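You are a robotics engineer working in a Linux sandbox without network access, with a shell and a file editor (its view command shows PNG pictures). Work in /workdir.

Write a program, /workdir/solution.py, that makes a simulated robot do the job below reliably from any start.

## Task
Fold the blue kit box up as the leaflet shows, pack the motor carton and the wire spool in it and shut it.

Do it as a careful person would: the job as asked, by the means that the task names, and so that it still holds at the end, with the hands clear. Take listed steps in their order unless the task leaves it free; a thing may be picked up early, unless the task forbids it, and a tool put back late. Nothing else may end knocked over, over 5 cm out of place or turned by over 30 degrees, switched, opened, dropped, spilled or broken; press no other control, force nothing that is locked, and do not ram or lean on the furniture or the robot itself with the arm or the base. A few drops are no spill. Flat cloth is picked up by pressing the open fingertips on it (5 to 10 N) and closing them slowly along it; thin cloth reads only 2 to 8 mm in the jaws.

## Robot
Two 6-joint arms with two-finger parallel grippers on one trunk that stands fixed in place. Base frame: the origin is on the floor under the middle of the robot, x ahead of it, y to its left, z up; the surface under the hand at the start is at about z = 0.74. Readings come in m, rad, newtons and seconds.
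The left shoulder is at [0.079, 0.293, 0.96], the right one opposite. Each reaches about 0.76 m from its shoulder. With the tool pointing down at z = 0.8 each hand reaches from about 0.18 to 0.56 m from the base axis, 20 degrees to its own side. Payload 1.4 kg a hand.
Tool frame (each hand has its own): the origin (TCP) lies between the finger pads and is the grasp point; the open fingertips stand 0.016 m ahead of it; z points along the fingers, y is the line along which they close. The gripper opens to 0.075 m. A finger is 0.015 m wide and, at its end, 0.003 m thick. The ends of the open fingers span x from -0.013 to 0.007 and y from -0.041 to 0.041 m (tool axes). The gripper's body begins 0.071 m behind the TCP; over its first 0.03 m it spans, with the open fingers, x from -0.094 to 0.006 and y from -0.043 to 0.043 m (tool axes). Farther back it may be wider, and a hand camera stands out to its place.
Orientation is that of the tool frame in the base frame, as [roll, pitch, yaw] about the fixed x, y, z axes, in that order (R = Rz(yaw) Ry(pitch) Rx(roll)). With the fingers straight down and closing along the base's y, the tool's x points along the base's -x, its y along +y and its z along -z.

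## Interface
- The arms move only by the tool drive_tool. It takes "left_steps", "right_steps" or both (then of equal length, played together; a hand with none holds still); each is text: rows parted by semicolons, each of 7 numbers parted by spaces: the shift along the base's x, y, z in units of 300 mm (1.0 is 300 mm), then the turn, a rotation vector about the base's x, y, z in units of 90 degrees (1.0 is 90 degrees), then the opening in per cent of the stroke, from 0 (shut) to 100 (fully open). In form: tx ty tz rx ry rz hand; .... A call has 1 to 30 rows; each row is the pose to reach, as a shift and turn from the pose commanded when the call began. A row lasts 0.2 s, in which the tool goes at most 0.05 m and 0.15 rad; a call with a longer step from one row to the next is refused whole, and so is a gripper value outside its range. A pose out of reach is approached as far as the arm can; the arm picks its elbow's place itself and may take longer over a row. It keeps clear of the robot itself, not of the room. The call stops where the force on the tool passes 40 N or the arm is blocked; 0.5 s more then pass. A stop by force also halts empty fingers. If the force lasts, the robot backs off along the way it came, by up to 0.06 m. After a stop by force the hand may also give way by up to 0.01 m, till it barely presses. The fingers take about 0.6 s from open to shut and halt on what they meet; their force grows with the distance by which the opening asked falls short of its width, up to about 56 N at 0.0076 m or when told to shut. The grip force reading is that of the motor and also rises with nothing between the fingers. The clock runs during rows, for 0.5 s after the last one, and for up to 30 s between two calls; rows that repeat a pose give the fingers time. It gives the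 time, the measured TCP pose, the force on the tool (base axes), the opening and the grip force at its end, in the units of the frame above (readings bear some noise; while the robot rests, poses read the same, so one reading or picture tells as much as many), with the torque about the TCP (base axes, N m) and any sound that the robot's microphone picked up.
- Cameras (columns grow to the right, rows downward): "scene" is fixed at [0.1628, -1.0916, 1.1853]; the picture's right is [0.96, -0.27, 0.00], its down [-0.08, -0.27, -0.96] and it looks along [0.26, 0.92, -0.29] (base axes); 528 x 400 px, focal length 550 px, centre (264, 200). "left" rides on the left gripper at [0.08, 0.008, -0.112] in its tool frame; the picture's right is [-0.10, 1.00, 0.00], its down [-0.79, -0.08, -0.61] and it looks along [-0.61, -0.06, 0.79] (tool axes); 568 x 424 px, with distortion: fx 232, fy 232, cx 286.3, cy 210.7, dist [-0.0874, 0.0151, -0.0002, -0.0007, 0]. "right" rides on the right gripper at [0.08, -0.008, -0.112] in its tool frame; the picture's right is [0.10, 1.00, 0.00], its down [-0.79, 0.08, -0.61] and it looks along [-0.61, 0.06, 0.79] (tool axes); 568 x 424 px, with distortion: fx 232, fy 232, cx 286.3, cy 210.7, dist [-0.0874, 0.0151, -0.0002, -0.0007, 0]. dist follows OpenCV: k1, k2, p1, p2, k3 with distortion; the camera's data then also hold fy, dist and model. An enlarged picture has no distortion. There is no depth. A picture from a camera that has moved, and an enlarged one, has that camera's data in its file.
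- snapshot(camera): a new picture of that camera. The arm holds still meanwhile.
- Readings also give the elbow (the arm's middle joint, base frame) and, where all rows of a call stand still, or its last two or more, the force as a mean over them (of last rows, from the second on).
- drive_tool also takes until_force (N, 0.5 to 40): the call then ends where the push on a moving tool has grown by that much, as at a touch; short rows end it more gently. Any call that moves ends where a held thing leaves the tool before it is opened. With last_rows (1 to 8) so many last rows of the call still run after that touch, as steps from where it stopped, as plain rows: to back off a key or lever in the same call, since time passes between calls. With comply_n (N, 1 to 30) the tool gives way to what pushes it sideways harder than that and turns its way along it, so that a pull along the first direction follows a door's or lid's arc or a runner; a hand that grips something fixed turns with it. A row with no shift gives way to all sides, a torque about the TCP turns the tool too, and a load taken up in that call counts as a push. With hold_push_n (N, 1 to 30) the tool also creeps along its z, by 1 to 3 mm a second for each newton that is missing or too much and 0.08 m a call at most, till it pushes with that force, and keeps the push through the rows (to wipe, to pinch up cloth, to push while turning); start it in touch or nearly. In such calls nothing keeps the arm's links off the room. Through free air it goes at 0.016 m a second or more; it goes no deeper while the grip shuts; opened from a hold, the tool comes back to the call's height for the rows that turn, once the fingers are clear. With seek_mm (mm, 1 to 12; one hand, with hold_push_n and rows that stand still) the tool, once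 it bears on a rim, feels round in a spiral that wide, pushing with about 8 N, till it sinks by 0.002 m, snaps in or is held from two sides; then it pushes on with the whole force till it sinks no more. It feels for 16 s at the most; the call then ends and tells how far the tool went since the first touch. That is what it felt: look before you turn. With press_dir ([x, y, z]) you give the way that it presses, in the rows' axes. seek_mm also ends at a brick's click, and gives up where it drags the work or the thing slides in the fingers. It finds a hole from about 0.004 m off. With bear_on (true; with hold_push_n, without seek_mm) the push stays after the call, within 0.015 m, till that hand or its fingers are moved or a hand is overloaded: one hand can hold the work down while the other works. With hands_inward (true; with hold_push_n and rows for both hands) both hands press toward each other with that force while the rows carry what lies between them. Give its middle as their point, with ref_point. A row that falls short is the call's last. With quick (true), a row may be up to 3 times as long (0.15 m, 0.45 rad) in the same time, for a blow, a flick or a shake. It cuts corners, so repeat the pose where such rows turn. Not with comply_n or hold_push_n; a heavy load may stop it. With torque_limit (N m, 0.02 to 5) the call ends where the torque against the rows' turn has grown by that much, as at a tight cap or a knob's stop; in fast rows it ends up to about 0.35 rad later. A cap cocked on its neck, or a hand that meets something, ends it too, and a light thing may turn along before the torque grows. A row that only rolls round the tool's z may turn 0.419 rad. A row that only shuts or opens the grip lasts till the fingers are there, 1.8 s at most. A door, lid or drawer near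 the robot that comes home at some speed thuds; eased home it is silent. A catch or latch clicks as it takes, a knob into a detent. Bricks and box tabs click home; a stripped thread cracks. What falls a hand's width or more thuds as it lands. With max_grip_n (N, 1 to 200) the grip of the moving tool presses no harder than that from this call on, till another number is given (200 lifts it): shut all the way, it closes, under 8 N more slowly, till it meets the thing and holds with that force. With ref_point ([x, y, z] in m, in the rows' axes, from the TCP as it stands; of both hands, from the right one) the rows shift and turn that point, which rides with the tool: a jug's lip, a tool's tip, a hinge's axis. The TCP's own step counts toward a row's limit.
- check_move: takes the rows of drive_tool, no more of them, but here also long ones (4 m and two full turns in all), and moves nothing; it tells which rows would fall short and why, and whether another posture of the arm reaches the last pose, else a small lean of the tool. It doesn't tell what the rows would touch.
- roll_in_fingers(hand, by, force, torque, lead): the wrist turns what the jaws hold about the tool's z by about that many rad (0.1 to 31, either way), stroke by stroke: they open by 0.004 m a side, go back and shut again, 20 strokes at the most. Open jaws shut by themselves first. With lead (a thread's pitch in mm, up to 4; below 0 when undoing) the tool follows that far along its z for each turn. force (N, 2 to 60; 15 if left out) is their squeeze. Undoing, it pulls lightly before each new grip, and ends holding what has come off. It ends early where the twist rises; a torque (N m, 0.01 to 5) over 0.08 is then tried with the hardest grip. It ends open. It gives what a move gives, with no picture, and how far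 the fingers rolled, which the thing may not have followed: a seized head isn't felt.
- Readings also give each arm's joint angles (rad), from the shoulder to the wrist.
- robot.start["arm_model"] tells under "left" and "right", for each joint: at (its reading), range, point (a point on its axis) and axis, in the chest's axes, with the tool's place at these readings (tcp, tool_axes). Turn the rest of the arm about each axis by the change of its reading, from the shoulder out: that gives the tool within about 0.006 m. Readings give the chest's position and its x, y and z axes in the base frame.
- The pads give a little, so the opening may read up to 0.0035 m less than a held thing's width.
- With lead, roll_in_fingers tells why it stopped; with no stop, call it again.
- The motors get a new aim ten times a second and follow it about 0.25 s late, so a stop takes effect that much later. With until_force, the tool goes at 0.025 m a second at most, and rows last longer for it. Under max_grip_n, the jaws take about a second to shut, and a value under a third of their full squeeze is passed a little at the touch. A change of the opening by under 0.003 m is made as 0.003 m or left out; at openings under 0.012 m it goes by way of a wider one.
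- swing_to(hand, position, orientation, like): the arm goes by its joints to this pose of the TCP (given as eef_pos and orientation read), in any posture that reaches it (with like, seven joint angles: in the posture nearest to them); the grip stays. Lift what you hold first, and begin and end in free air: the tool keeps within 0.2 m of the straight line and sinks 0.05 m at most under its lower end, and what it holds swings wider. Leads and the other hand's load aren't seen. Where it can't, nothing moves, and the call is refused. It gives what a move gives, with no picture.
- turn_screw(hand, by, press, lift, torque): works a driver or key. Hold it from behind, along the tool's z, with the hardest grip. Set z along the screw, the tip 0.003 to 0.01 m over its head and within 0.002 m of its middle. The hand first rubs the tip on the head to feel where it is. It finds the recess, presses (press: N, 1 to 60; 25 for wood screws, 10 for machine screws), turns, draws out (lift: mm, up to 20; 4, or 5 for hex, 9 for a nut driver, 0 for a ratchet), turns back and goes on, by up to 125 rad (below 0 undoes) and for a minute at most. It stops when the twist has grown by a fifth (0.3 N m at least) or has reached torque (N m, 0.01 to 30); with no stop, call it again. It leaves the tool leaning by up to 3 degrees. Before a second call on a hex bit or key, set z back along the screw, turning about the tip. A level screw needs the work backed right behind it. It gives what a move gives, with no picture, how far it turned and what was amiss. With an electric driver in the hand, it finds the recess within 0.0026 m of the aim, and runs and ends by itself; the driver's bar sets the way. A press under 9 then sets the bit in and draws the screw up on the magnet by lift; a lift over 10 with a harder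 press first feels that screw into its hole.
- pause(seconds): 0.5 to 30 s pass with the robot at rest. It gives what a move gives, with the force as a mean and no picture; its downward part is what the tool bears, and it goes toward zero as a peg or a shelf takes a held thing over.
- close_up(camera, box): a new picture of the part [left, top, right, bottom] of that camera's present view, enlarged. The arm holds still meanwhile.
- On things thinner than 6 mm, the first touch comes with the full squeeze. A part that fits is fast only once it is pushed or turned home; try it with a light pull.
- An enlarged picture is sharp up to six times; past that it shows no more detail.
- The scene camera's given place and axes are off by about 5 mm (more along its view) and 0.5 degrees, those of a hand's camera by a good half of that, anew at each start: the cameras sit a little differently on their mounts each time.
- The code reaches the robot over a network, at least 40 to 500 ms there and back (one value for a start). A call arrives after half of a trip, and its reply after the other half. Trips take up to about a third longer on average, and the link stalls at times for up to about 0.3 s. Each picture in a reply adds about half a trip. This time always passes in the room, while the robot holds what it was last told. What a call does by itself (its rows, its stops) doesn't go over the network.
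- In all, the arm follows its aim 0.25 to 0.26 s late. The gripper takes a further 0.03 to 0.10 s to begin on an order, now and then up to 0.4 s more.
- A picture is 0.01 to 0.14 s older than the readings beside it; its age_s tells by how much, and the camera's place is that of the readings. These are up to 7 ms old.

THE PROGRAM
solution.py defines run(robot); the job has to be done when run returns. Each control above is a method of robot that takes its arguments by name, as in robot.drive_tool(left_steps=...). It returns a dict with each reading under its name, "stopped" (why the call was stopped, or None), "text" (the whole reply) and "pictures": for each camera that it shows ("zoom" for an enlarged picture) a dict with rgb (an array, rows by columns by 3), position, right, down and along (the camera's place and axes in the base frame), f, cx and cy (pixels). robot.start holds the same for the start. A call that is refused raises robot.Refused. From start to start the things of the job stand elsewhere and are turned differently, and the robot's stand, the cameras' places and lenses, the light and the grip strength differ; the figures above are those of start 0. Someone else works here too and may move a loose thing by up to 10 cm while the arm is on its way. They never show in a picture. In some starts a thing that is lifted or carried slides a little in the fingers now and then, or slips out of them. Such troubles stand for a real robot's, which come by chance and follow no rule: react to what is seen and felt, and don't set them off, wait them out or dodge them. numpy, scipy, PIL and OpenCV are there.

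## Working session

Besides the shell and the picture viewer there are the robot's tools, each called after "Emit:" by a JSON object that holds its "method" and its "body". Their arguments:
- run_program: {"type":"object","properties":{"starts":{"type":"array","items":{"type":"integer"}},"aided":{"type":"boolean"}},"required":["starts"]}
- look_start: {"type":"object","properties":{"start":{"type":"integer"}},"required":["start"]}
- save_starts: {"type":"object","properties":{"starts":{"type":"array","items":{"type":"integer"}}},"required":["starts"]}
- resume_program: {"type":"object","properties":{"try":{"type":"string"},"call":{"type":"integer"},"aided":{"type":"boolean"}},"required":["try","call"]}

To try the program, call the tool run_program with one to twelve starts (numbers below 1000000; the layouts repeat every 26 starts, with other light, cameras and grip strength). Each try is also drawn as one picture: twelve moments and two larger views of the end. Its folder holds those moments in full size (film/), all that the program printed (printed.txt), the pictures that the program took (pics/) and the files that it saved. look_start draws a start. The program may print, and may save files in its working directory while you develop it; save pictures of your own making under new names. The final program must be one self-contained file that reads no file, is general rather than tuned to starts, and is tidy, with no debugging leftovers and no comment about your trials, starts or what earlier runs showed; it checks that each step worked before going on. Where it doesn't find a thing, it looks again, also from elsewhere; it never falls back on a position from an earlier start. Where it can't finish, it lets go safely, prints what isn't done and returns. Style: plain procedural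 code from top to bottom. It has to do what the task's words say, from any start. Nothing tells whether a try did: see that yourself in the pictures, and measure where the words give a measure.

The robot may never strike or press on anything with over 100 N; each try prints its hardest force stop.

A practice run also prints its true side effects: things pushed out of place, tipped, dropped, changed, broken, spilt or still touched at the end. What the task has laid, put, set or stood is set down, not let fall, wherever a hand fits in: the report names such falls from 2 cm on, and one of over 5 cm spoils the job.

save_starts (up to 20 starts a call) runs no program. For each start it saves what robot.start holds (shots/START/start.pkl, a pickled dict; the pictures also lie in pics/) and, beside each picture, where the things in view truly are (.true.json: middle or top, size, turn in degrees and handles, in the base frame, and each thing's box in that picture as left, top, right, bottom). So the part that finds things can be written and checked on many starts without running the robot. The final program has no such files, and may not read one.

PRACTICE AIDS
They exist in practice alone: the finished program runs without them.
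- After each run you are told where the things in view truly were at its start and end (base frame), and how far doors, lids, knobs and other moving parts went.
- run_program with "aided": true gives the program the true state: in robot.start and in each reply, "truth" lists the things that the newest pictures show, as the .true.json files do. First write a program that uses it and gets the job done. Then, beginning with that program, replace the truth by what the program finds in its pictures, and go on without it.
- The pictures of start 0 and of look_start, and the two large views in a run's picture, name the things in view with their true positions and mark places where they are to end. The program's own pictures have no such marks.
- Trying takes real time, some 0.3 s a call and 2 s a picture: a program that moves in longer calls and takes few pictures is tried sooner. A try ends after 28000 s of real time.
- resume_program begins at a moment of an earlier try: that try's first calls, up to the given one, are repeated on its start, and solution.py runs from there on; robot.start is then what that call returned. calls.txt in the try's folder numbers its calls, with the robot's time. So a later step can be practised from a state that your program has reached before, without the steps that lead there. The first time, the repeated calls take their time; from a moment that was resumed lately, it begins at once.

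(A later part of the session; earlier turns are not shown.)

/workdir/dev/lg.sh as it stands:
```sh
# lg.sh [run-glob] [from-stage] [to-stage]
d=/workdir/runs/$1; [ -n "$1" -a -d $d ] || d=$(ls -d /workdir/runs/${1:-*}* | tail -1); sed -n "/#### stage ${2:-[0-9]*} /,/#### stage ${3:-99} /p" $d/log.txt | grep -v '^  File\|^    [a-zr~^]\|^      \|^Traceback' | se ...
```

Emit:
{"method": "run_program", "body": {"starts": [0,1,2,3,8,15], "aided": true}}

```text
start 0: the program ran to its end; ended at 784 s after 455 calls; force stops 0; side effects: kit box is still touched; picture: runs/084_start0/film.png
truly, at the start (base frame, m): blue kit box middle [0.377, 0.044, 0.741], turned -71.0 degrees; motor carton middle [0.4, 0.309, 0.754], turned -112.0 degrees; blue kit box inside top [0.379, 0.044, 0.743], turned -71.0 degrees; wire spool middle [0.428, -0.218, 0.753], turned -105.0 degrees; blue kit box right front ear middle [0.318, -0.091, 0.741], turned to -0.0 degrees (shut 90.0, open 0.0); blue kit box left side middle [0.341, 0.146, 0.741], turned to 0.0 degrees (shut 90.0, open 0.0); blue kit box left back ear middle [0.433, 0.178, 0.741], turned to 0.0 degrees (shut 90.0, open 0.0); blue kit box right side middle [0.413, -0.058, 0.741], turned to 0.0 degrees (shut 90.0, open 0.0); blue kit box front wall middle [0.285, 0.011, 0.741], turned to -0.0 degrees (shut 90.0, open 0.0); blue kit box wall top middle [0.261, 0.003, 0.741], turned to -0.0 degrees (shut 90.0, open 0.0); blue kit box inner wall middle [0.238, -0.005, 0.741], turned to 0.0 degrees (shut 90.0, open 0.0); blue kit box left front ear middle [0.247, 0.112, 0.741], turned to -0.0 degrees (shut 90.0, open 0.0); blue kit box back wall middle [0.47, 0.076, 0.741], turned to -0.0 degrees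 (shut 90.0, open 0.0); blue kit box left lid wing middle [0.528, 0.201, 0.741], turned to 0.0 degrees (shut 90.0, open 0.0); blue kit box right back ear middle [0.505, -0.026, 0.741], turned to 0.0 degrees (shut 90.0, open 0.0); blue kit box lid middle [0.558, 0.107, 0.741], turned to 0.0 degrees (shut 90.0, open 0.0)
truly, at the end (base frame, m): blue kit box middle [0.408, -0.013, 0.741], turned -3.0 degrees; motor carton middle [0.46, 0.403, 0.754], turned -162.0 degrees; blue kit box inside top [0.408, -0.012, 0.743], turned -3.0 degrees; wire spool middle [0.457, -0.371, 0.753], turned -128.0 degrees; blue kit box back wall middle [0.413, 0.085, 0.741], turned to 0.1 degrees (shut 90.0, open 0.0); blue kit box left back ear middle [0.319, 0.089, 0.761], turned to -1.1 degrees (shut 90.0, open 0.0); blue kit box right back ear middle [0.504, 0.079, 0.762], turned to -8.3 degrees (shut 90.0, open 0.0); blue kit box left side middle [0.314, -0.008, 0.762], turned to 70.7 degrees (shut 90.0, open 0.0); blue kit box right side middle [0.496, -0.018, 0.763], turned to 85.4 degrees (shut 90.0, open 0.0); blue kit box lid middle [0.418, 0.178, 0.742], turned to -0.0 degrees (shut 90.0, open 0.0); blue kit box inner wall middle [0.403, -0.105, 0.802], turned to 63.1 degrees (shut 90.0, open 0.0); blue kit box left front ear middle [0.336, -0.082, 0.771], turned to 91.1 degrees (shut 90.0, open 0.0); blue kit box right front ear middle [0.465, -0.089, 0.765], turned to 91.5 degrees (shut 90.0, open 0.0); blue kit box front wall middle [0.403, -0.101, 0.76], turned to 57.8 degrees (shut 90.0, open 0.0); blue kit box left lid wing middle [0.32, 0.186, 0.742], turned to 1.0 degrees (shut 90.0, open 0.0); blue kit box right lid wing middle [0.516, 0.175, 0.742], turned to 0.0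 degrees (shut 90.0, open 0.0)
truly, parts that move: blue kit box right front ear turns from 90 (shut) to 0 (open) degrees: -0 at the start, -21.9 to 158 on the way, 91.5 at the end; blue kit box left side turns from 90 (shut) to 0 (open) degrees: 0 at the start, -0.1 to 135.9 on the way, 70.7 at the end; blue kit box left back ear turns from 90 (shut) to 0 (open) degrees: 0 at the start, -3.1 to 0.2 on the way, -1.1 at the end; blue kit box right side turns from 90 (shut) to 0 (open) degrees: 0 at the start, -0.1 to 143.9 on the way, 85.4 at the end; blue kit box front wall turns from 90 (shut) to 0 (open) degrees: -0 at the start, -0 to 102.6 on the way, 57.8 at the end; blue kit box wall top turns from 90 (shut) to 0 (open) degrees: -0 at the start, -0 to 12.1 on the way, 1.4 at the end; blue kit box inner wall turns from 90 (shut) to 0 (open) degrees: 0 at the start, 0 to 111.2 on the way, 63.1 at the end; blue kit box left front ear turns from 90 (shut) to 0 (open) degrees: -0 at the start, -3.1 to 157.4 on the way, 91.1 at the end
stage 13 Unfinished('the box is not to be seen')
FAILED stage 13 roll the front wall over and lock it call 455
end 13 calls 455 retries ['7 x2', '13 x2']

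start 1: the program ran to its end; ended at 1327 s after 642 calls; force stops 0; side effects: none; picture: runs/084_start1/film.png
truly, at the start (base frame, m): blue kit box middle [0.402, 0.103, 0.741], turned -92.0 degrees; motor carton middle [0.411, 0.32, 0.754], turned 168.0 degrees; blue kit box inside top [0.404, 0.103, 0.743], turned -92.0 degrees; wire spool middle [0.464, -0.167, 0.753], turned -125.0 degrees; blue kit box left front ear middle [0.305, 0.213, 0.741], turned to -0.0 degrees (shut 90.0, open 0.0); blue kit box left side middle [0.405, 0.211, 0.741], turned to 0.0 degrees (shut 90.0, open 0.0); blue kit box front wall middle [0.304, 0.105, 0.741], turned to -0.0 degrees (shut 90.0, open 0.0); blue kit box wall top middle [0.279, 0.106, 0.741], turned to -0.0 degrees (shut 90.0, open 0.0); blue kit box inner wall middle [0.254, 0.107, 0.741], turned to -0.0 degrees (shut 90.0, open 0.0); blue kit box left back ear middle [0.503, 0.208, 0.741], turned to 0.0 degrees (shut 90.0, open 0.0); blue kit box back wall middle [0.5, 0.1, 0.741], turned to -0.0 degrees (shut 90.0, open 0.0); blue kit box right front ear middle [0.299, -0.002, 0.741], turned to -0.0 degrees (shut 90.0, open 0.0); blue kit box right side middle [0.399, -0.006, 0.741], turned to 0.0 degrees (shut 90.0, open 0.0); blue kit box left lid wing middle [0.599, 0.195, 0.741], turned to 0.0 degrees (shut 90.0, open 0.0); blue kit box right back ear middle [0.497, -0.008, 0.741], turned to 0.0 degrees (shut 90.0, open 0.0); blue kit box lid middle [0.593, 0.097, 0.741], turned to 0.0 degrees (shut 90.0, open 0.0)
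truly, at the end (base frame, m): blue kit box middle [0.436, -0.055, 0.741], turned 14.0 degrees; motor carton middle [0.403, -0.053, 0.757], turned -167.0 degrees; blue kit box inside top [0.436, -0.054, 0.743], turned 14.0 degrees; blue kit box wall top middle [0.453, -0.127, 0.785], turned to 75.0 degrees (shut 90.0, open 0.0); blue kit box front wall middle [0.454, -0.13, 0.763], turned to 89.6 degrees (shut 90.0, open 0.0); blue kit box inner wall middle [0.453, -0.123, 0.765], turned to 103.7 degrees (shut 90.0, open 0.0); blue kit box lid flap middle [0.452, -0.12, 0.761], turned to 88.1 degrees (shut 90.0, open 0.0); blue kit box left side middle [0.352, -0.076, 0.763], turned to 90.0 degrees (shut 90.0, open 0.0); blue kit box left lid wing middle [0.355, -0.072, 0.765], turned to 87.5 degrees (shut 90.0, open 0.0); blue kit box lid middle [0.435, -0.051, 0.781], turned to 92.3 degrees (shut 90.0, open 0.0); blue kit box left back ear middle [0.359, 0.001, 0.763], turned to 91.3 degrees (shut 90.0, open 0.0); blue kit box back wall middle [0.418, 0.019, 0.763], turned to 90.4 degrees (shut 90.0, open 0.0); blue kit box right back ear middle [0.48, 0.029, 0.763], turned to 92.3 degrees (shut 90.0, open 0.0); blue kit box right lid wing middle [0.516, -0.033, 0.765], turned to 87.5 degrees (shut 90.0, open 0.0); blue kit box right side middle [0.52, -0.035, 0.763], turned to 89.5 degrees (shut 90.0, open 0.0); orange t-shirt middle [0.738, -0.351, 0.772], its own corners (two of the hem, then the upper outer ends) [[0.659, -0.356, 0.741], [0.731, -0.347, 0.741], [0.787, -0.449, 0.741], [0.683, -0.274, 0.741]], the middle of its top edge [0.822, -0.373, 0.745], 20% lying open
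truly, parts that move: blue kit box left front ear turns from 90 (shut) to 0 (open) degrees: -0 at the start, -1.9 to 157.7 on the way, 89.6 at the end; blue kit box left side turns from 90 (shut) to 0 (open) degrees: 0 at the start, -0.1 to 135.3 on the way, 90 at the end; blue kit box front wall turns from 90 (shut) to 0 (open) degrees: -0 at the start, -0 to 90.9 on the way, 89.6 at the end; blue kit box wall top turns from 90 (shut) to 0 (open) degrees: -0 at the start, -0 to 82.6 on the way, 75 at the end; blue kit box inner wall turns from 90 (shut) to 0 (open) degrees: -0 at the start, -0 to 124.2 on the way, 103.7 at the end; blue kit box left back ear turns from 90 (shut) to 0 (open) degrees: 0 at the start, -1.9 to 163.4 on the way, 91.3 at the end; blue kit box back wall turns from 90 (shut) to 0 (open) degrees: -0 at the start, -1.5 to 90.6 on the way, 90.4 at the end; blue kit box right front ear turns from 90 (shut) to 0 (open) degrees: -0 at the start, -23.8 to 157.9 on the way, 89.6 at the end
end 25 calls 642 retries ['7 x2']

start 2: the program ran to its end; ended at 1310 s after 728 calls; force stops 0; side effects: none; picture: runs/084_start2/film.png
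truly, at the start (base frame, m): blue kit box middle [0.418, -0.084, 0.741], turned -60.0 degrees; motor carton middle [0.46, 0.253, 0.754], turned 131.0 degrees; blue kit box inside top [0.42, -0.084, 0.743], turned -60.0 degrees; wire spool middle [0.447, -0.269, 0.753], turned -72.0 degrees; blue kit box right front ear middle [0.385, -0.228, 0.741], turned to -0.0 degrees (shut 90.0, open 0.0); blue kit box front wall middle [0.333, -0.133, 0.741], turned to -0.0 degrees (shut 90.0, open 0.0); blue kit box wall top middle [0.311, -0.146, 0.741], turned to -0.0 degrees (shut 90.0, open 0.0); blue kit box inner wall middle [0.29, -0.158, 0.741], turned to 0.0 degrees (shut 90.0, open 0.0); blue kit box right side middle [0.472, -0.178, 0.741], turned to 0.0 degrees (shut 90.0, open 0.0); blue kit box left front ear middle [0.277, -0.041, 0.741], turned to -0.0 degrees (shut 90.0, open 0.0); blue kit box right back ear middle [0.557, -0.129, 0.741], turned to 0.0 degrees (shut 90.0, open 0.0); blue kit box back wall middle [0.503, -0.035, 0.741], turned to -0.0 degrees (shut 90.0, open 0.0); blue kit box left side middle [0.364, 0.009, 0.741], turned to 0.0 degrees (shut 90.0, open 0.0); blue kit box left back ear middle [0.449, 0.058, 0.741], turned to 0.0 degrees (shut 90.0, open 0.0); blue kit box right lid wing middle [0.635, -0.073, 0.741], turned to 0.0 degrees (shut 90.0, open 0.0); blue kit box lid middle [0.584, 0.011, 0.741], turned to 0.0 degrees (shut 90.0, open 0.0)
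truly, at the end (base frame, m): blue kit box middle [0.449, -0.053, 0.741], turned 18.0 degrees; motor carton middle [0.414, -0.055, 0.757], turned -162.0 degrees; blue kit box inside top [0.448, -0.051, 0.743], turned 18.0 degrees; wire spool middle [0.483, -0.163, 0.753], turned -71.0 degrees; blue kit box wall top middle [0.472, -0.123, 0.786], turned to 72.2 degrees (shut 90.0, open 0.0); blue kit box front wall middle [0.473, -0.126, 0.763], turned to 89.7 degrees (shut 90.0, open 0.0); blue kit box left side middle [0.366, -0.08, 0.763], turned to 89.1 degrees (shut 90.0, open 0.0); blue kit box inner wall middle [0.471, -0.119, 0.765], turned to 106.4 degrees (shut 90.0, open 0.0); blue kit box lid middle [0.422, 0.029, 0.845], turned to 51.9 degrees (shut 90.0, open 0.0); blue kit box left lid wing middle [0.348, -0.013, 0.844], turned to 85.8 degrees (shut 90.0, open 0.0); blue kit box lid flap middle [0.431, 0.0, 0.924], turned to 42.6 degrees (shut 90.0, open 0.0); blue kit box right lid wing middle [0.506, 0.04, 0.844], turned to 84.7 degrees (shut 90.0, open 0.0); blue kit box back wall middle [0.421, 0.032, 0.758], turned to 51.6 degrees (shut 90.0, open 0.0); blue kit box left back ear middle [0.366, -0.003, 0.763], turned to 88.9 degrees (shut 90.0, open 0.0); blue kit box right back ear middle [0.485, 0.037, 0.763], turned to 87.8 degrees (shut 90.0, open 0.0); blue kit box right side middle [0.531, -0.026, 0.763], turned to 88.8 degrees (shut 90.0, open 0.0)
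truly, parts that move: blue kit box right front ear turns from 90 (shut) to 0 (open) degrees: -0 at the start, -21.7 to 157 on the way, 89.6 at the end; blue kit box front wall turns from 90 (shut) to 0 (open) degrees: -0 at the start, -0 to 90.7 on the way, 89.7 at the end; blue kit box wall top turns from 90 (shut) to 0 (open) degrees: -0 at the start, -0 to 80.2 on the way, 72.2 at the end; blue kit box inner wall turns from 90 (shut) to 0 (open) degrees: 0 at the start, 0 to 126 on the way, 106.4 at the end; blue kit box right side turns from 90 (shut) to 0 (open) degrees: 0 at the start, -0.1 to 143.7 on the way, 88.8 at the end; blue kit box left front ear turns from 90 (shut) to 0 (open) degrees: -0 at the start, -1.6 to 156.6 on the way, 89.6 at the end; blue kit box right back ear turns from 90 (shut) to 0 (open) degrees: 0 at the start, -21.7 to 154 on the way, 87.8 at the end; blue kit box back wall turns from 90 (shut) to 0 (open) degrees: -0 at the start, -2.2 to 90.7 on the way, 51.6 at the end
FAILED stage 24 shut the lid call 728
end 24 calls 728 retries ['24 x3']

start 3: the program ran to its end; ended at 1218 s after 658 calls; force stops 0; side effects: none; picture: runs/084_start3/film.png
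truly, at the start (base frame, m): blue kit box middle [0.382, -0.135, 0.741], turned -82.0 degrees; motor carton middle [0.416, 0.169, 0.754], turned -121.0 degrees; blue kit box inside top [0.384, -0.135, 0.743], turned -82.0 degrees; wire spool middle [0.396, -0.321, 0.753], turned -82.0 degrees; blue kit box right front ear middle [0.299, -0.257, 0.741], turned to -0.0 degrees (shut 90.0, open 0.0); blue kit box right side middle [0.398, -0.242, 0.741], turned to 0.0 degrees (shut 90.0, open 0.0); blue kit box right back ear middle [0.495, -0.228, 0.741], turned to 0.0 degrees (shut 90.0, open 0.0); blue kit box front wall middle [0.285, -0.149, 0.741], turned to -0.0 degrees (shut 90.0, open 0.0); blue kit box wall top middle [0.26, -0.153, 0.741], turned to -0.0 degrees (shut 90.0, open 0.0); blue kit box inner wall middle [0.236, -0.157, 0.741], turned to 0.0 degrees (shut 90.0, open 0.0); blue kit box back wall middle [0.48, -0.121, 0.741], turned to -0.0 degrees (shut 90.0, open 0.0); blue kit box right lid wing middle [0.589, -0.204, 0.741], turned to 0.0 degrees (shut 90.0, open 0.0); blue kit box left front ear middle [0.267, -0.043, 0.741], turned to -0.0 degrees (shut 90.0, open 0.0); blue kit box left side middle [0.367, -0.028, 0.741], turned to 0.0 degrees (shut 90.0, open 0.0); blue kit box lid middle [0.572, -0.108, 0.741], turned to 0.0 degrees (shut 90.0, open 0.0); blue kit box left back ear middle [0.463, -0.014, 0.741], turned to 0.0 degrees (shut 90.0, open 0.0)
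truly, at the end (base frame, m): blue kit box middle [0.433, -0.066, 0.741], turned 13.0 degrees; motor carton middle [0.399, -0.064, 0.757], turned -167.0 degrees; blue kit box inside top [0.433, -0.064, 0.743], turned 13.0 degrees; blue kit box wall top middle [0.449, -0.138, 0.785], turned to 74.5 degrees (shut 90.0, open 0.0); blue kit box front wall middle [0.45, -0.141, 0.763], turned to 89.6 degrees (shut 90.0, open 0.0); blue kit box inner wall middle [0.449, -0.134, 0.765], turned to 104.2 degrees (shut 90.0, open 0.0); blue kit box lid flap middle [0.448, -0.131, 0.761], turned to 88.4 degrees (shut 90.0, open 0.0); blue kit box left side middle [0.349, -0.085, 0.763], turned to 90.3 degrees (shut 90.0, open 0.0); blue kit box left lid wing middle [0.352, -0.081, 0.765], turned to 87.6 degrees (shut 90.0, open 0.0); blue kit box lid middle [0.432, -0.061, 0.781], turned to 92.0 degrees (shut 90.0, open 0.0); blue kit box left back ear middle [0.357, -0.009, 0.763], turned to 93.6 degrees (shut 90.0, open 0.0); blue kit box back wall middle [0.417, 0.009, 0.763], turned to 90.6 degrees (shut 90.0, open 0.0); blue kit box right back ear middle [0.479, 0.018, 0.763], turned to 92.5 degrees (shut 90.0, open 0.0); blue kit box right lid wing middle [0.514, -0.045, 0.765], turned to 87.5 degrees (shut 90.0, open 0.0); blue kit box right side middle [0.518, -0.047, 0.763], turned to 89.5 degrees (shut 90.0, open 0.0); duster middle [0.642, 0.4, 0.76], its own corners [[0.691, 0.428, 0.746], [0.735, 0.355, 0.741], [0.643, 0.426, 0.78], [0.59, 0.477, 0.741]], 20% lying open
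truly, parts that move: blue kit box right front ear turns from 90 (shut) to 0 (open) degrees: -0 at the start, -3.7 to 156.7 on the way, 89.6 at the end; blue kit box right side turns from 90 (shut) to 0 (open) degrees: 0 at the start, -0.1 to 136.2 on the way, 89.5 at the end; blue kit box right back ear turns from 90 (shut) to 0 (open) degrees: 0 at the start, -3.7 to 152.8 on the way, 92.5 at the end; blue kit box front wall turns from 90 (shut) to 0 (open) degrees: -0 at the start, -0 to 92.6 on the way, 89.6 at the end; blue kit box wall top turns from 90 (shut) to 0 (open) degrees: -0 at the start, -0 to 80.9 on the way, 74.5 at the end; blue kit box inner wall turns from 90 (shut) to 0 (open) degrees: 0 at the start, 0 to 123.8 on the way, 104.2 at the end; blue kit box back wall turns from 90 (shut) to 0 (open) degrees: -0 at the start, -1.9 to 90.7 on the way, 90.6 at the end; blue kit box right lid wing turns from 90 (shut) to 0 (open) degrees: 0 at the start, 0 to 146.6 on the way, 87.5 at the end
end 25 calls 658 retries ['8 x2']

start 8: the program ran to its end; ended at 1029 s after 588 calls; force stops 1, the hardest at 46 N; side effects: none; picture: runs/084_start8/film.png
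truly, at the start (base frame, m): blue kit box middle [0.482, -0.099, 0.741], turned -141.0 degrees; motor carton middle [0.49, 0.163, 0.754], turned 26.0 degrees; blue kit box inside top [0.483, -0.101, 0.743], turned -141.0 degrees; wire spool middle [0.468, -0.373, 0.753], turned -86.0 degrees; blue kit box right lid wing middle [0.528, -0.312, 0.741], turned to 0.0 degrees (shut 90.0, open 0.0); duster middle [0.692, 0.35, 0.76], its own corners [[0.741, 0.378, 0.746], [0.785, 0.305, 0.741], [0.693, 0.376, 0.78], [0.64, 0.427, 0.741]], 20% lying open; blue kit box right back ear middle [0.46, -0.243, 0.741], turned to 0.0 degrees (shut 90.0, open 0.0)
truly, at the end (base frame, m): blue kit box middle [0.427, -0.065, 0.741], turned 12.0 degrees; motor carton middle [0.396, -0.06, 0.757], turned 13.0 degrees; blue kit box inside top [0.427, -0.063, 0.743], turned 12.0 degrees; blue kit box wall top middle [0.443, -0.136, 0.785], turned to 74.6 degrees (shut 90.0, open 0.0); blue kit box front wall middle [0.444, -0.139, 0.763], turned to 89.6 degrees (shut 90.0, open 0.0); blue kit box inner wall middle [0.442, -0.133, 0.765], turned to 104.1 degrees (shut 90.0, open 0.0); blue kit box lid flap middle [0.442, -0.129, 0.761], turned to 88.4 degrees (shut 90.0, open 0.0); blue kit box left side middle [0.343, -0.083, 0.763], turned to 89.6 degrees (shut 90.0, open 0.0); blue kit box left lid wing middle [0.346, -0.08, 0.765], turned to 87.5 degrees (shut 90.0, open 0.0); blue kit box lid middle [0.426, -0.06, 0.781], turned to 92.0 degrees (shut 90.0, open 0.0); blue kit box left back ear middle [0.351, -0.008, 0.763], turned to 94.5 degrees (shut 90.0, open 0.0); blue kit box back wall middle [0.411, 0.01, 0.763], turned to 90.6 degrees (shut 90.0, open 0.0); blue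 kit box right back ear middle [0.473, 0.02, 0.763], turned to 91.8 degrees (shut 90.0, open 0.0); blue kit box right lid wing middle [0.508, -0.044, 0.765], turned to 87.5 degrees (shut 90.0, open 0.0); blue kit box right side middle [0.512, -0.046, 0.763], turned to 89.5 degrees (shut 90.0, open 0.0); duster middle [0.692, 0.35, 0.76], its own corners [[0.741, 0.378, 0.746], [0.785, 0.305, 0.741], [0.693, 0.376, 0.78], [0.64, 0.427, 0.741]], 20% lying open
truly, parts that move: blue kit box right lid wing turns from 90 (shut) to 0 (open) degrees: 0 at the start, 0 to 145.8 on the way, 87.5 at the end; blue kit box right back ear turns from 90 (shut) to 0 (open) degrees: 0 at the start, -6.5 to 147.6 on the way, 91.8 at the end; blue kit box inner wall turns from 90 (shut) to 0 (open) degrees: 0 at the start, 0 to 123.6 on the way, 104.1 at the end; blue kit box left front ear turns from 90 (shut) to 0 (open) degrees: -0 at the start, -2.4 to 157.6 on the way, 89.6 at the end; blue kit box wall top turns from 90 (shut) to 0 (open) degrees: -0 at the start, -0 to 82.3 on the way, 74.6 at the end; blue kit box front wall turns from 90 (shut) to 0 (open) degrees: -0 at the start, -0 to 92.7 on the way, 89.6 at the end; blue kit box right front ear turns from 90 (shut) to 0 (open) degrees: -0 at the start, -6.6 to 158.2 on the way, 89.6 at the end; blue kit box left side turns from 90 (shut) to 0 (open) degrees: 0 at the start, -0.1 to 135.5 on the way, 89.6 at the end
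end 25 calls 588 retries []

start 15: the program ran to its end; ended at 1139 s after 602 calls; force stops 0; side effects: none; picture: runs/084_start15/film.png
truly, at the start (base frame, m): blue kit box middle [0.453, 0.041, 0.741], turned -35.0 degrees; motor carton middle [0.408, 0.286, 0.754], turned 135.0 degrees; blue kit box inside top [0.454, 0.042, 0.743], turned -35.0 degrees; wire spool middle [0.408, -0.208, 0.753], turned -125.0 degrees; blue kit box inner wall middle [0.368, -0.08, 0.741], turned to 0.0 degrees (shut 90.0, open 0.0); blue kit box wall top middle [0.382, -0.06, 0.741], turned to -0.0 degrees (shut 90.0, open 0.0); blue kit box left back ear middle [0.421, 0.183, 0.741], turned to 0.0 degrees (shut 90.0, open 0.0); blue kit box front wall middle [0.396, -0.04, 0.741], turned to -0.0 degrees (shut 90.0, open 0.0); blue kit box left side middle [0.365, 0.103, 0.741], turned to 0.0 degrees (shut 90.0, open 0.0); blue kit box left front ear middle [0.307, 0.021, 0.741], turned to -0.0 degrees (shut 90.0, open 0.0); blue kit box right front ear middle [0.483, -0.104, 0.741], turned to -0.0 degrees (shut 90.0, open 0.0); blue kit box left lid wing middle [0.485, 0.256, 0.741], turned to 0.0 degrees (shut 90.0, open 0.0); blue kit box back wall middle [0.51, 0.121, 0.741], turned to -0.0 degrees (shut 90.0, open 0.0); blue kit box lid middle [0.563, 0.197, 0.741], turned to 0.0 degrees (shut 90.0, open 0.0); blue kit box right side middle [0.541, -0.022, 0.741], turned to 0.0 degrees (shut 90.0, open 0.0); blue kit box right back ear middle [0.597, 0.058, 0.741], turned to 0.0 degrees (shut 90.0, open 0.0)
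truly, at the end (base frame, m): blue kit box middle [0.446, -0.059, 0.741], turned 13.0 degrees; motor carton middle [0.412, -0.059, 0.757], turned -166.0 degrees; blue kit box inside top [0.445, -0.057, 0.743], turned 13.0 degrees; blue kit box wall top middle [0.463, -0.131, 0.786], turned to 73.0 degrees (shut 90.0, open 0.0); blue kit box front wall middle [0.463, -0.134, 0.763], turned to 89.6 degrees (shut 90.0, open 0.0); blue kit box inner wall middle [0.462, -0.127, 0.765], turned to 105.6 degrees (shut 90.0, open 0.0); blue kit box lid flap middle [0.461, -0.124, 0.761], turned to 88.4 degrees (shut 90.0, open 0.0); blue kit box left side middle [0.361, -0.079, 0.763], turned to 89.6 degrees (shut 90.0, open 0.0); blue kit box left lid wing middle [0.365, -0.076, 0.765], turned to 87.5 degrees (shut 90.0, open 0.0); blue kit box lid middle [0.445, -0.055, 0.781], turned to 92.0 degrees (shut 90.0, open 0.0); blue kit box left back ear middle [0.369, -0.004, 0.763], turned to 95.0 degrees (shut 90.0, open 0.0); blue kit box back wall middle [0.428, 0.015, 0.763], turned to 90.6 degrees (shut 90.0, open 0.0); blue kit box right lid wing middle [0.526, -0.038, 0.765], turned to 87.5 degrees (shut 90.0, open 0.0); blue kit box right side middle [0.53, -0.039, 0.763], turned to 89.5 degrees (shut 90.0, open 0.0); blue kit box right back ear middle [0.49, 0.025, 0.763], turned to 92.8 degrees (shut 90.0, open 0.0); duster middle [0.692, 0.501, 0.76], its own corners [[0.741, 0.528, 0.746], [0.785, 0.455, 0.741], [0.693, 0.526, 0.78], [0.64, 0.577, 0.741]], 20% lying open
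truly, parts that move: blue kit box inner wall turns from 90 (shut) to 0 (open) degrees: 0 at the start, 0 to 124 on the way, 105.6 at the end; blue kit box wall top turns from 90 (shut) to 0 (open) degrees: -0 at the start, -0 to 79.9 on the way, 73 at the end; blue kit box left back ear turns from 90 (shut) to 0 (open) degrees: 0 at the start, -3.1 to 163.4 on the way, 95 at the end; blue kit box front wall turns from 90 (shut) to 0 (open) degrees: -0 at the start, -0 to 93.1 on the way, 89.6 at the end; blue kit box left side turns from 90 (shut) to 0 (open) degrees: 0 at the start, -0.2 to 135.9 on the way, 89.6 at the end; blue kit box left front ear turns from 90 (shut) to 0 (open) degrees: -0 at the start, -3.1 to 157.2 on the way, 89.6 at the end; blue kit box right front ear turns from 90 (shut) to 0 (open) degrees: -0 at the start, -2.2 to 157.1 on the way, 89.6 at the end; blue kit box left lid wing turns from 90 (shut) to 0 (open) degrees: 0 at the start, 0 to 148 on the way, 87.5 at the end
end 25 calls 602 retries []
```

View /workdir/runs/084_start8/film.png

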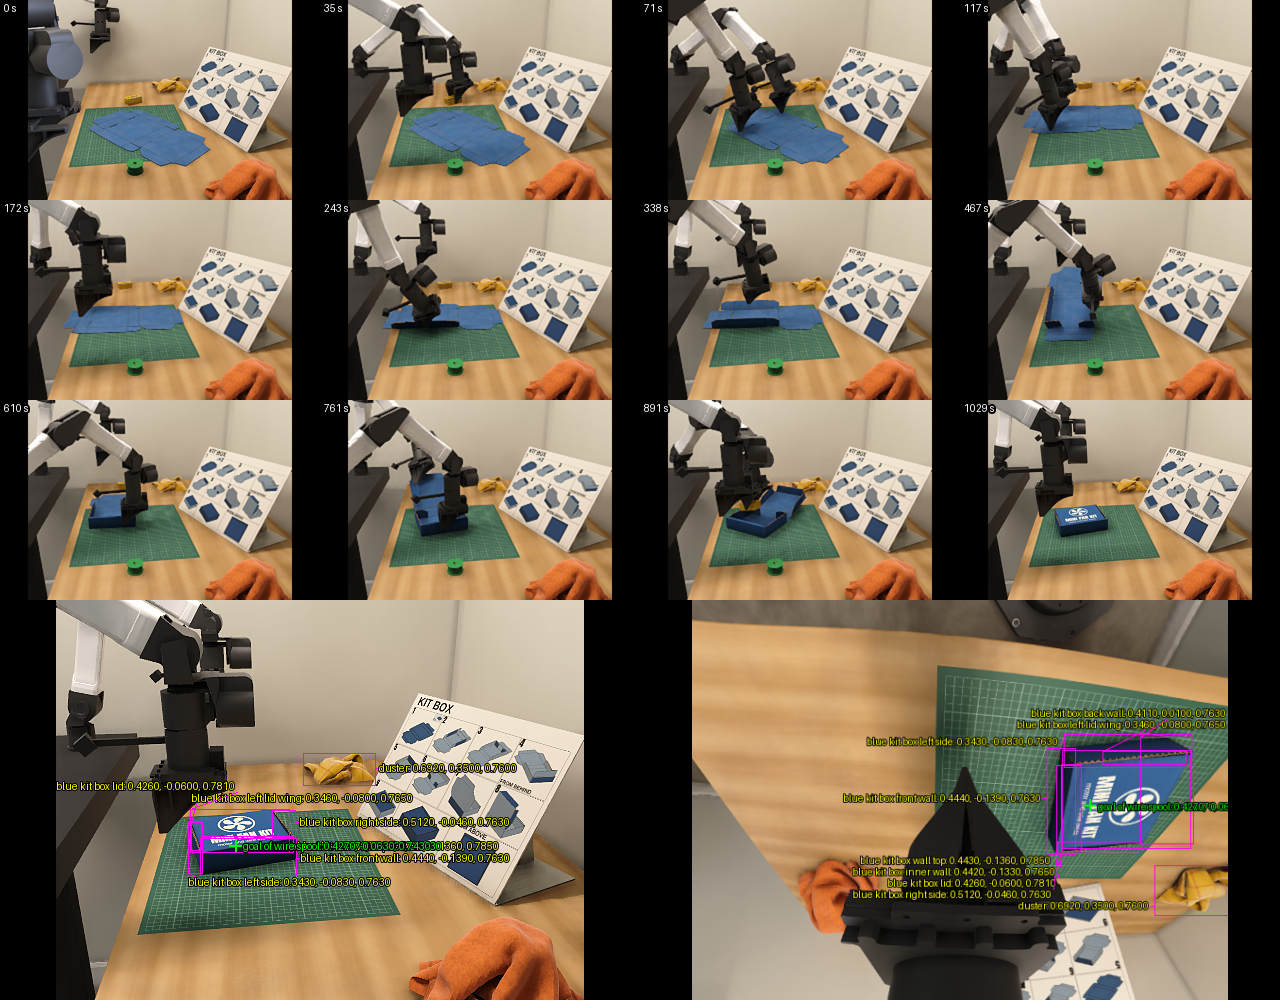

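```bash
cd /workdir; sh dev/lg.sh 084_start0 7 9 | grep -v travel | cut -c1-130 | head -120
```

```text
#### stage 7 square the right side call 188 time 296.1 real 186
LOOK 190 l 261/0.90 ok [388.6 -6.7 2.3] err [-0.1 -0.6 -0.6] sR 61/61 cpu1.5
 192 l 10 40 11 > 11 39 14 F1,-1,1 g0  
 193 l 10 40 11 > 11 40 11 b-1,1,-3 F1,-0,1 g0  
 194 l 10 40 3 > 5 47 1 b-1,1,-3 F-2,1,15 g0  
LOOK 196 r 199/0.87 ok [388.9 -5.7 2.5] err [ 0.3 0.3 -0.4] cpu0.2
 198 r 0 -129 32 > 1 -129 35 F0,1,1 g0  
 199 r 0 -59 20 > 1 -74 28 F-2,-4,3 g0  sR=119 
 200 r 0 -59 20 > 1 -73 27 F-2,-4,4 g0  sR=121 
 201 r 0 -59 20 > 1 -67 23 b0,5,-6 F-3,-5,5 g0  sR=135 
 202 r 0 -59 20 > 1 -67 23 b-0,8,-8 F3,-2,6 g0  feR=-2 beR=-2 
 203 r 0 -59 20 > 1 -66 22 b-0,11,-10 F-2,-5,6 g0  feR=-4 sR=137 beR=-4 
 205 r 0 -116 84 > -1 -114 81 F4,1,-1 g0  feR=-1 sR=80 beR=-1 
LOOK 207 r 137/0.83? 60/0.25? FAILED [388.9 -5.7 2.5] err [ 0.3 0.3 -0.4] sR 88/80 cpu2.9
LOOK 209 r 229/0.60 231/0.59 ok [388.9 -6.4 2.5] err [ 0.3 -0.3 -0.3] sR 80/80 cpu3.1
 211 r 0 -57 17 > -2 -59 17 F1,0,-0 g0  
 212 r 0 -57 17 > -2 -58 17 F-0,-0,0 g0  
 214 r 0 -116 84 > -1 -115 80 F3,1,-1 g0  sR=66 
LOOK 216 r 189/0.84 ok [389.2 -5.4 2.6] err [ 0.6 0.7 -0.3] sR 67/66 cpu1.5
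 218 r 0 -56 15 > -0 -57 16 F-3,-2,2 g0  
 219 r 0 -56 15 > -0 -56 16 F1,-1,0 g0  
 220 r 0 -56 15 > 1 -55 16 b-0,-0,-1 F0,0,1 g0  
 222 r 0 -116 84 > -2 -115 80 F2,1,-1 g0  
LOOK 224 r 194/0.85 ok [389.3 -5.8 2.6] err [ 0.7 0.3 -0.3] sR 66/65 cpu1.3
 226 l 4 45 85 > 2 47 81 F-2,2,-2 g0  
 228 l -45 306 159 > -46 306 156 F-0,-0,-1 g0  
 229 r 1 -115 95 > -0 -115 91 F-1,-0,-1 g0  
#### again 7 call 230
LOOK 232 l 261/0.88 ok [390. -4.9 2.7] err [ 1.4 1.1 -0.2] sR 65/65 cpu1.6
 234 l 10 40 11 > 11 39 14 F-3,-0,2 g0  
 235 l 10 40 11 > 11 39 13 b-1,1,-2 F3,-2,-0 g0  
 236 l 10 40 3 > 6 46 1 b-1,1,-2 F-0,0,15 g0  
LOOK 238 r 199/0.88 ok [389.9 -6.9 2.4] err [ 1.3 -0.8 -0.5] cpu0.2
 240 r 0 -129 32 > 2 -129 33 F-0,-0,2 g0  
 241 r 0 -59 20 > 2 -68 26 F-1,-3,3 g0  sR=129 
 242 r 0 -59 20 > 2 -68 26 F-1,-2,3 g0  
 243 r 0 -59 20 > 1 -65 24 b0,3,-6 F-2,-3,4 g0  sR=135 
 244 r 0 -59 20 > 1 -65 23 b0,5,-9 F-1,-4,7 g0  feR=-3 beR=-3 
 245 r 0 -59 20 > 1 -64 23 b0,7,-12 F-2,-4,7 g0  feR=-5 sR=137 beR=-5 
 247 r 0 -116 84 > -2 -114 80 F0,0,-1 g0  feR=-1 sR=81 beR=-1 
LOOK 249 r 134/0.82? 54/0.23? FAILED [389.9 -6.9 2.4] err [ 1.3 -0.8 -0.5] sR 88/81 cpu2.4
LOOK 251 r 222/0.58 217/0.56 ok [389.2 -6.6 2.5] err [ 0.6 -0.5 -0.3] sR 82/81 cpu3.3
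 253 r 0 -57 17 > 1 -56 32 F-2,-3,6 g0  feR=-3 sR=136 beR=-3 
 254 r 0 -57 17 > 1 -56 32 F-1,-1,6 g0  
 255 r 0 -57 17 > 2 -55 29 b-0,-0,-13 F0,-0,8 g0  feR=-9 sR=139 beR=-9 
 256 r 0 -57 17 > 2 -53 27 b-0,-1,-20 F-0,-1,11 g0  feR=-17 sR=143 beR=-17 
 257 r 0 -57 17 > 1 -53 27 b0,-2,-20 F-3,-1,10 g0  feR=-20 beR=-20 
 259 r 0 -116 84 > -4 -115 81 F-4,-1,-1 g0  feR=-8 sR=85 beR=-8 
LOOK 261 r 140/0.84? 29/0.23? FAILED [389.2 -6.6 2.5] err [ 0.6 -0.5 -0.3] feR -0/-8 sR 90/85 beR -2/-8 cpu2.9
LOOK 263 r 214/0.57? 215/0.57? FAILED [389.2 -6.6 2.5] err [ 0.6 -0.5 -0.3] feR -0/-8 sR 90/85 beR -2/-8 cpu3.2
LOOK 265 r 172/0.71? 171/0.70? FAILED [389.2 -6.6 2.5] err [ 0.6 -0.5 -0.3] feR -0/-8 sR 90/85 beR -2/-8 cpu2.8
LOOK 267 r 138/0.53 30/0.12? ok [389.2 -5.2 2.7] err [ 0.6 0.8 -0.2] feR -0/-8 sR 91/85 beR -2/-8 cpu0.5
 268 l 6 45 85 > 3 45 81 F-0,-0,-1 g0  
#### stage 8 square the left side call 269 time 442.4 real 306
LOOK 271 r 198/0.62 55/0.22? ok [388.8 -5.5 2.6] err [ 0.2 0.6 -0.3] feR -0/-8 sL 59/58 sR 91/85 beR -2/-8 cpu3.5
 273 r 10 -40 11 > 12 -42 14 F-0,-1,0 g0  
 274 r 10 -40 11 > 11 -40 12 b-1,1,-3 F1,-1,0 g0  
 275 r 10 -40 3 > 5 -45 1 b-1,1,-3 F-0,-0,15 g0  
LOOK 277 l 185/0.80 ok [389. -5.9 2.4] err [ 0.3 0.2 -0.5] feR -1/-8 beR -2/-8 cpu0.2
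 279 l 0 129 32 > 4 133 35 F1,-1,2 g0  
 280 l 0 59 20 > -0 75 26 F-3,5,3 g0  sL=117 
 281 l 0 59 20 > -0 75 26 F-1,4,3 g0  
 282 l 0 59 20 > -0 69 22 b-0,-6,-5 F-1,5,3 g0  sL=132 
 283 l 0 59 20 > -0 67 21 b-0,-9,-7 F-2,5,5 g0  sL=135 
 284 l 0 59 20 > -0 67 21 b-0,-12,-8 F-2,7,5 g0  beL=-2 feL=-2 
 286 l 0 116 84 > -2 115 81 F-1,1,-2 g0  sL=79 
LOOK 288 l 169/0.64? 80/0.34? FAILED [389. -5.9 2.4] err [ 0.3 0.2 -0.5] feR -1/-8 sL 88/79 beR -2/-8 cpu2.6
LOOK 290 l 169/0.60? 163/0.60? FAILED [389. -5.9 2.4] err [ 0.3 0.2 -0.5] feR -1/-8 sL 88/79 beR -2/-8 cpu2.9
LOOK 292 l 208/0.82 ok [388.9 -7.3 2.4] err [ 0.2 -1.3 -0.5] sL 79/79 beR -2/-8 cpu1.4
 294 l 0 57 17 > 1 56 21 F-0,1,2 g0  sL=83 
 295 l 0 57 17 > 0 56 20 F0,0,1 g0  sL=79 
 296 l 0 57 17 > 0 56 19 b0,1,-3 F-0,-1,1 g0  
 297 l 0 57 17 > 0 56 17 b0,1,-4 F1,-0,0 g0  
 299 l 0 116 84 > -3 116 81 F-2,1,-2 g0  sL=67 
LOOK 301 l 163/0.60 167/0.58 ok [389.1 0.5 2.4] err [ 0.5 6.6 -0.5] sL 114/67 sR 77/85 fr 3/0 beR -2/-8 cpu3.0
 302 r 4 -50 85 > 2 -51 81 F1,0,-3 g0 box(-1,-7,1,t0) 
#### stage 9 fold the left front ear in call 303 time 503.1 real 354
```

```bash
cd /workdir && for s in 1 2 3 8 15; do echo == $s; sh dev/lg.sh 084_start$s 5 9 | grep -o 's[LR]=[0-9]*' | awk -F= '{a[$1]=$2} END{for(k in a) printf "%s=%s ",k,a[k]; print ""}'; sh dev/lg.sh 084_start$s 13 14 | sed -n '/jaws 0 >/,/click/p' | grep -v travel | cut -c1-120; done
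```

```text
== 1
sR=86 sL=79 
 395 r jaws 0 > 8.3  sL=87 top=56
 396 r -70 -42 18 > -71 -43 16 F-1,2,3 g11  top=53 
 397 l 56 2 85 > 60 6 75 F-0,-0,-2 g0 box(-3,-0,-0,t0) in=121 
 398 l 10 120 120 > 14 122 113 F-1,-1,-1 g0 box(-3,-0,-0,t0) top=54 
LOOK 399 l 193/0.85 ok [406.5 -17.1 87.8] err [4.5 0.2 0.2] cpu0.2
 402 l -59 91 86 > -58 91 87 F-0,-0,-0 g0 box(-0,5,-0,t0) 
 403 l -71 70 56 > -70 73 57 F5,2,1 g0 box(-0,5,-0,t0) 
 404 l -71 70 56 > -71 69 56 b-1,-3,-1 F2,1,-0 g0 box(-0,5,-0,t0) GAP -1
 405 l -71 70 50 > -70 71 50 b-1,-3,-1 F-2,0,6 g0 box(-0,5,-0,t0) 
 406 l -71 70 50 > -69 73 47 b-1,-3,-1 F0,1,15 g0 box(-0,5,-0,t0) top=57 in=119 
 ! 407 stopped in row 6 (right hand): the held thing left the tool; the commanded pose is now the measured one
 408 l -71 70 50 > -71 70 50 b-1,-3,-1 F-1,-1,1 g0 box(-0,5,1,t0) top=64 in=113 sR=88 CUT GAP -1
 ! 409 stopped in row 4 (right hand): the held thing left the tool; the commanded pose is now the measured one
 410 r -71 -38 16 > -74 -38 3 F-0,-0,-0 g10 box(-2,3,-0,t0) top=62 in=117 CUT 
 ! 411 heard: click, click
== 2
sR=86 sL=79 
 379 r jaws 0 > 8.1 box(-3,3,0,t0) top=56
 380 r -76 -38 11 > -75 -39 7 F-1,1,2 g10 box(-3,3,0,t0) in=121 
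 ! 381 stopped in row 3 (right hand): the held thing left the tool; the commanded pose is now the measured one
 382 l 60 -4 85 > 56 -6 7 F-0,0,0 g0 box(-1,3,0,t0) top=58 CUT 
 383 l 10 120 120 > 14 120 113 F-3,-2,1 g0 box(-1,3,0,t0) 
LOOK 384 l 184/0.85 ok [406.1 -21.1 88.5] err [4.9 0.3 0. ] cpu0.2
 387 l -58 89 86 > -58 89 86 F-0,0,0 g0 box(-0,5,-0,t0) 
 388 l -71 70 56 > -71 73 58 F-3,-1,-2 g0 box(-0,5,-0,t0) 
 389 l -71 70 56 > -70 69 56 b0,-2,-2 F0,1,1 g0 box(-0,5,-0,t0) 
 390 l -71 70 56 > -71 69 56 b-1,-2,-2 F3,2,0 g0 box(-0,5,-0,t0) sL=88 
 391 l -71 70 56 > -71 68 56 b-1,-0,-1 F-0,-0,-0 g0 box(-0,5,-0,t0) 
 392 l -71 70 50 > -69 73 49 b-1,1,-1 F-0,-0,5 g0 box(-0,5,-0,t0) 
 393 l -71 70 50 > -69 76 46 b-1,1,-1 F1,-1,15 g0 box(-0,5,-0,t0) top=60 in=119 
 ! 394 heard: click, click
== 3
sR=80 sL=80 
 384 r jaws 0 > 8.2 box(2,0,0,t0) sR=87 top=57
 385 r -67 -41 16 > -68 -42 15 F-1,-0,3 g11 box(2,0,0,t0) top=54 in=121 
 386 l 53 3 85 > 57 6 75 F-1,-1,-2 g0 box(-4,0,0,t0) 
 387 l 10 120 120 > 16 120 113 F-3,-2,-0 g0 box(-4,0,0,t0) 
LOOK 388 l 168/0.78 ok [407.6 -14.2 88.4] err [5.9 0.8 0. ] cpu0.2
 391 l -57 89 87 > -57 89 87 F-1,0,-1 g0 box(-1,6,-0,t0) 
 392 l -71 70 56 > -70 72 56 F-0,1,0 g0 box(-1,6,-0,t0) GAP -4
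 393 l -71 70 56 > -71 69 57 b-1,-1,-0 F2,0,1 g0 box(0,6,-0,t0) GAP -6
 394 l -71 70 56 > -72 69 57 b-1,-0,-1 F-0,1,0 g0 box(0,6,-0,t0) GAP -7
 395 l -71 70 56 > -71 69 56 b-0,1,-3 F-1,0,0 g0 box(0,6,-0,t0) GAP -6
 396 l -71 70 50 > -69 72 50 b-0,1,-3 F3,0,6 g0 box(0,6,-0,t0) GAP -3
 397 l -71 70 50 > -69 74 47 b-0,1,-3 F-0,-1,16 g0 box(0,6,-0,t0) top=57 in=119 
 398 l -71 70 50 > -65 77 42 b-0,1,-3 F1,0,24 g0 box(0,6,-0,t0) top=69 in=109 sL=88 
 399 r -71 -36 15 > -72 -36 6 F-0,-0,4 g10 box(0,6,-0,t0) GAP -0
 400 l -71 70 50 > -63 78 38 b-0,1,-3 F-2,-1,26 g0 box(0,6,-0,t0) 
 401 r -71 -36 15 > -72 -36 4 F-1,-1,5 g11 box(0,6,-0,t0) 
 402 l -71 70 50 > -63 79 37 b-0,1,-3 F-1,-0,28 g0 box(0,6,-0,t0) 
 403 r -71 -36 15 > -72 -36 3 F1,-1,7 g11 box(0,6,-0,t0) 
 ! 404 stopped in row 5 (left hand): the arm was blocked; the commanded pose is now the measured one
 405 l -71 70 50 > -70 70 49 b-0,1,-3 F2,1,2 g0 box(0,6,-0,t0) in=111 CUT GAP -2
 406 r -71 -36 15 > -72 -36 3 F-0,0,7 g10 box(0,6,-0,t0) GAP -2
 407 r -71 -36 15 > -72 -35 4 F0,-1,0 g10 box(0,6,-0,t0) GAP -3
 408 l -58 90 85 > -52 97 71 F-5,-2,-1 g0 box(0,6,-0,t0) 
 411 l 10 120 120 > 11 119 120 F-1,-0,-0 g0 box(0,6,-0,t0) 
LOOK 412 l 152/0.75 ok [405.1 -14.2 88.3] err [ 3.4 -0.3 -0.1] top 57/67 in 121/112 cpu0.1
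 414 l -55 89 86 > -54 90 84 F2,0,0 g0 box(0,3,0,t0) 
 415 l -71 70 56 > -68 73 56 F3,0,1 g0 box(0,3,0,t0) 
 416 l -71 70 56 > -73 69 57 b-2,-2,-0 F1,1,0 g0 box(0,3,0,t0) 
 417 l -71 70 56 > -73 69 57 b-1,-1,-1 F-1,0,0 g0 box(0,3,0,t0) 
 418 l -71 70 56 > -71 69 55 b1,-0,-3 F-1,-1,-1 g0 box(0,3,0,t0) 
 419 l -71 70 50 > -68 73 49 b1,-0,-3 F-0,0,6 g0 box(0,3,0,t0) 
 420 l -71 70 50 > -67 75 46 b1,-0,-3 F-0,1,14 g0 box(0,3,0,t0) top=74 in=106 
 ! 421 heard: click, click
== 8
sR=80 sL=79 
 340 r jaws 0 > 8.4 box(5,1,1,t0) top=56
 341 r -66 -41 14 > -66 -45 11 F2,-4,3 g13 box(5,1,1,t0) in=119 top=54 
 ! 342 stopped in row 2 (right hand): the held thing left the tool; the commanded pose is now the measured one
 343 l 51 -2 85 > 48 -4 7 F0,0,1 g0 box(-2,1,1,t0) top=58 CUT 
 344 l 10 120 120 > 14 120 111 F1,-1,-1 g0 box(-2,1,1,t0) 
LOOK 345 l 167/0.79 ok [409.9 -7.8 88.7] err [ 5. 0.1 -0.4] cpu0.2
 348 l -58 90 87 > -58 90 87 F1,0,-1 g0 box(-0,5,0,t0) sR=88 
 349 l -71 70 56 > -69 73 57 F2,1,1 g0 box(-0,5,0,t0) sL=88 
 350 l -71 70 56 > -71 69 56 b-2,-3,-1 F2,1,0 g0 box(-0,5,0,t0) 
 351 l -71 70 50 > -70 71 50 b-2,-3,-1 F-0,0,7 g0 box(-0,5,0,t0) 
 352 l -71 70 50 > -69 74 46 b-2,-3,-1 F1,1,15 g0 box(-0,5,0,t0) top=61 
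 353 l -71 70 50 > -66 77 41 b-2,-3,-1 F-0,0,23 g0 box(-0,5,0,t0) in=105 top=75 
 ! 354 heard: click, click
== 15
sR=79 sL=79 
 361 r jaws 0 > 8.4 box(2,-0,-1,t0) in=122 top=57 sL=87 sR=87
 362 r -68 -38 17 > -70 -39 16 F-0,-4,2 g10 box(2,-0,-1,t0) top=55 beL=-1 
 ! 363 stopped in row 5 (right hand): the held thing left the tool; the commanded pose is now the measured one
 364 l 53 4 85 > 51 4 6 F0,0,0 g0 box(-2,-0,0,t0) in=120 top=57 CUT 
 365 l 10 120 120 > 11 118 118 F-2,-2,1 g0 box(-2,-0,0,t0) 
LOOK 366 l 138/0.69 155/0.70 ok [403. -21.9 89.5] err [-0.8 -0.7 1.4] cpu0.4
 369 l -58 90 87 > -58 90 87 F-1,-1,1 g0  
 370 l -71 70 56 > -72 73 57 F6,2,0 g0  
 371 l -71 70 56 > -70 69 56 b1,-2,-1 F4,2,-0 g0  
 372 l -71 70 56 > -70 69 56 b0,-1,-1 F2,1,0 g0  
 373 l -71 70 56 > -71 70 56 b-1,0,-1 F1,1,-0 g0  
 374 l -71 70 50 > -69 73 49 b-1,0,-1 F-0,-0,6 g0  top=59 
 375 l -71 70 50 > -68 75 46 b-1,0,-1 F1,0,15 g0  in=119 top=60 
 ! 376 heard: click, click
```

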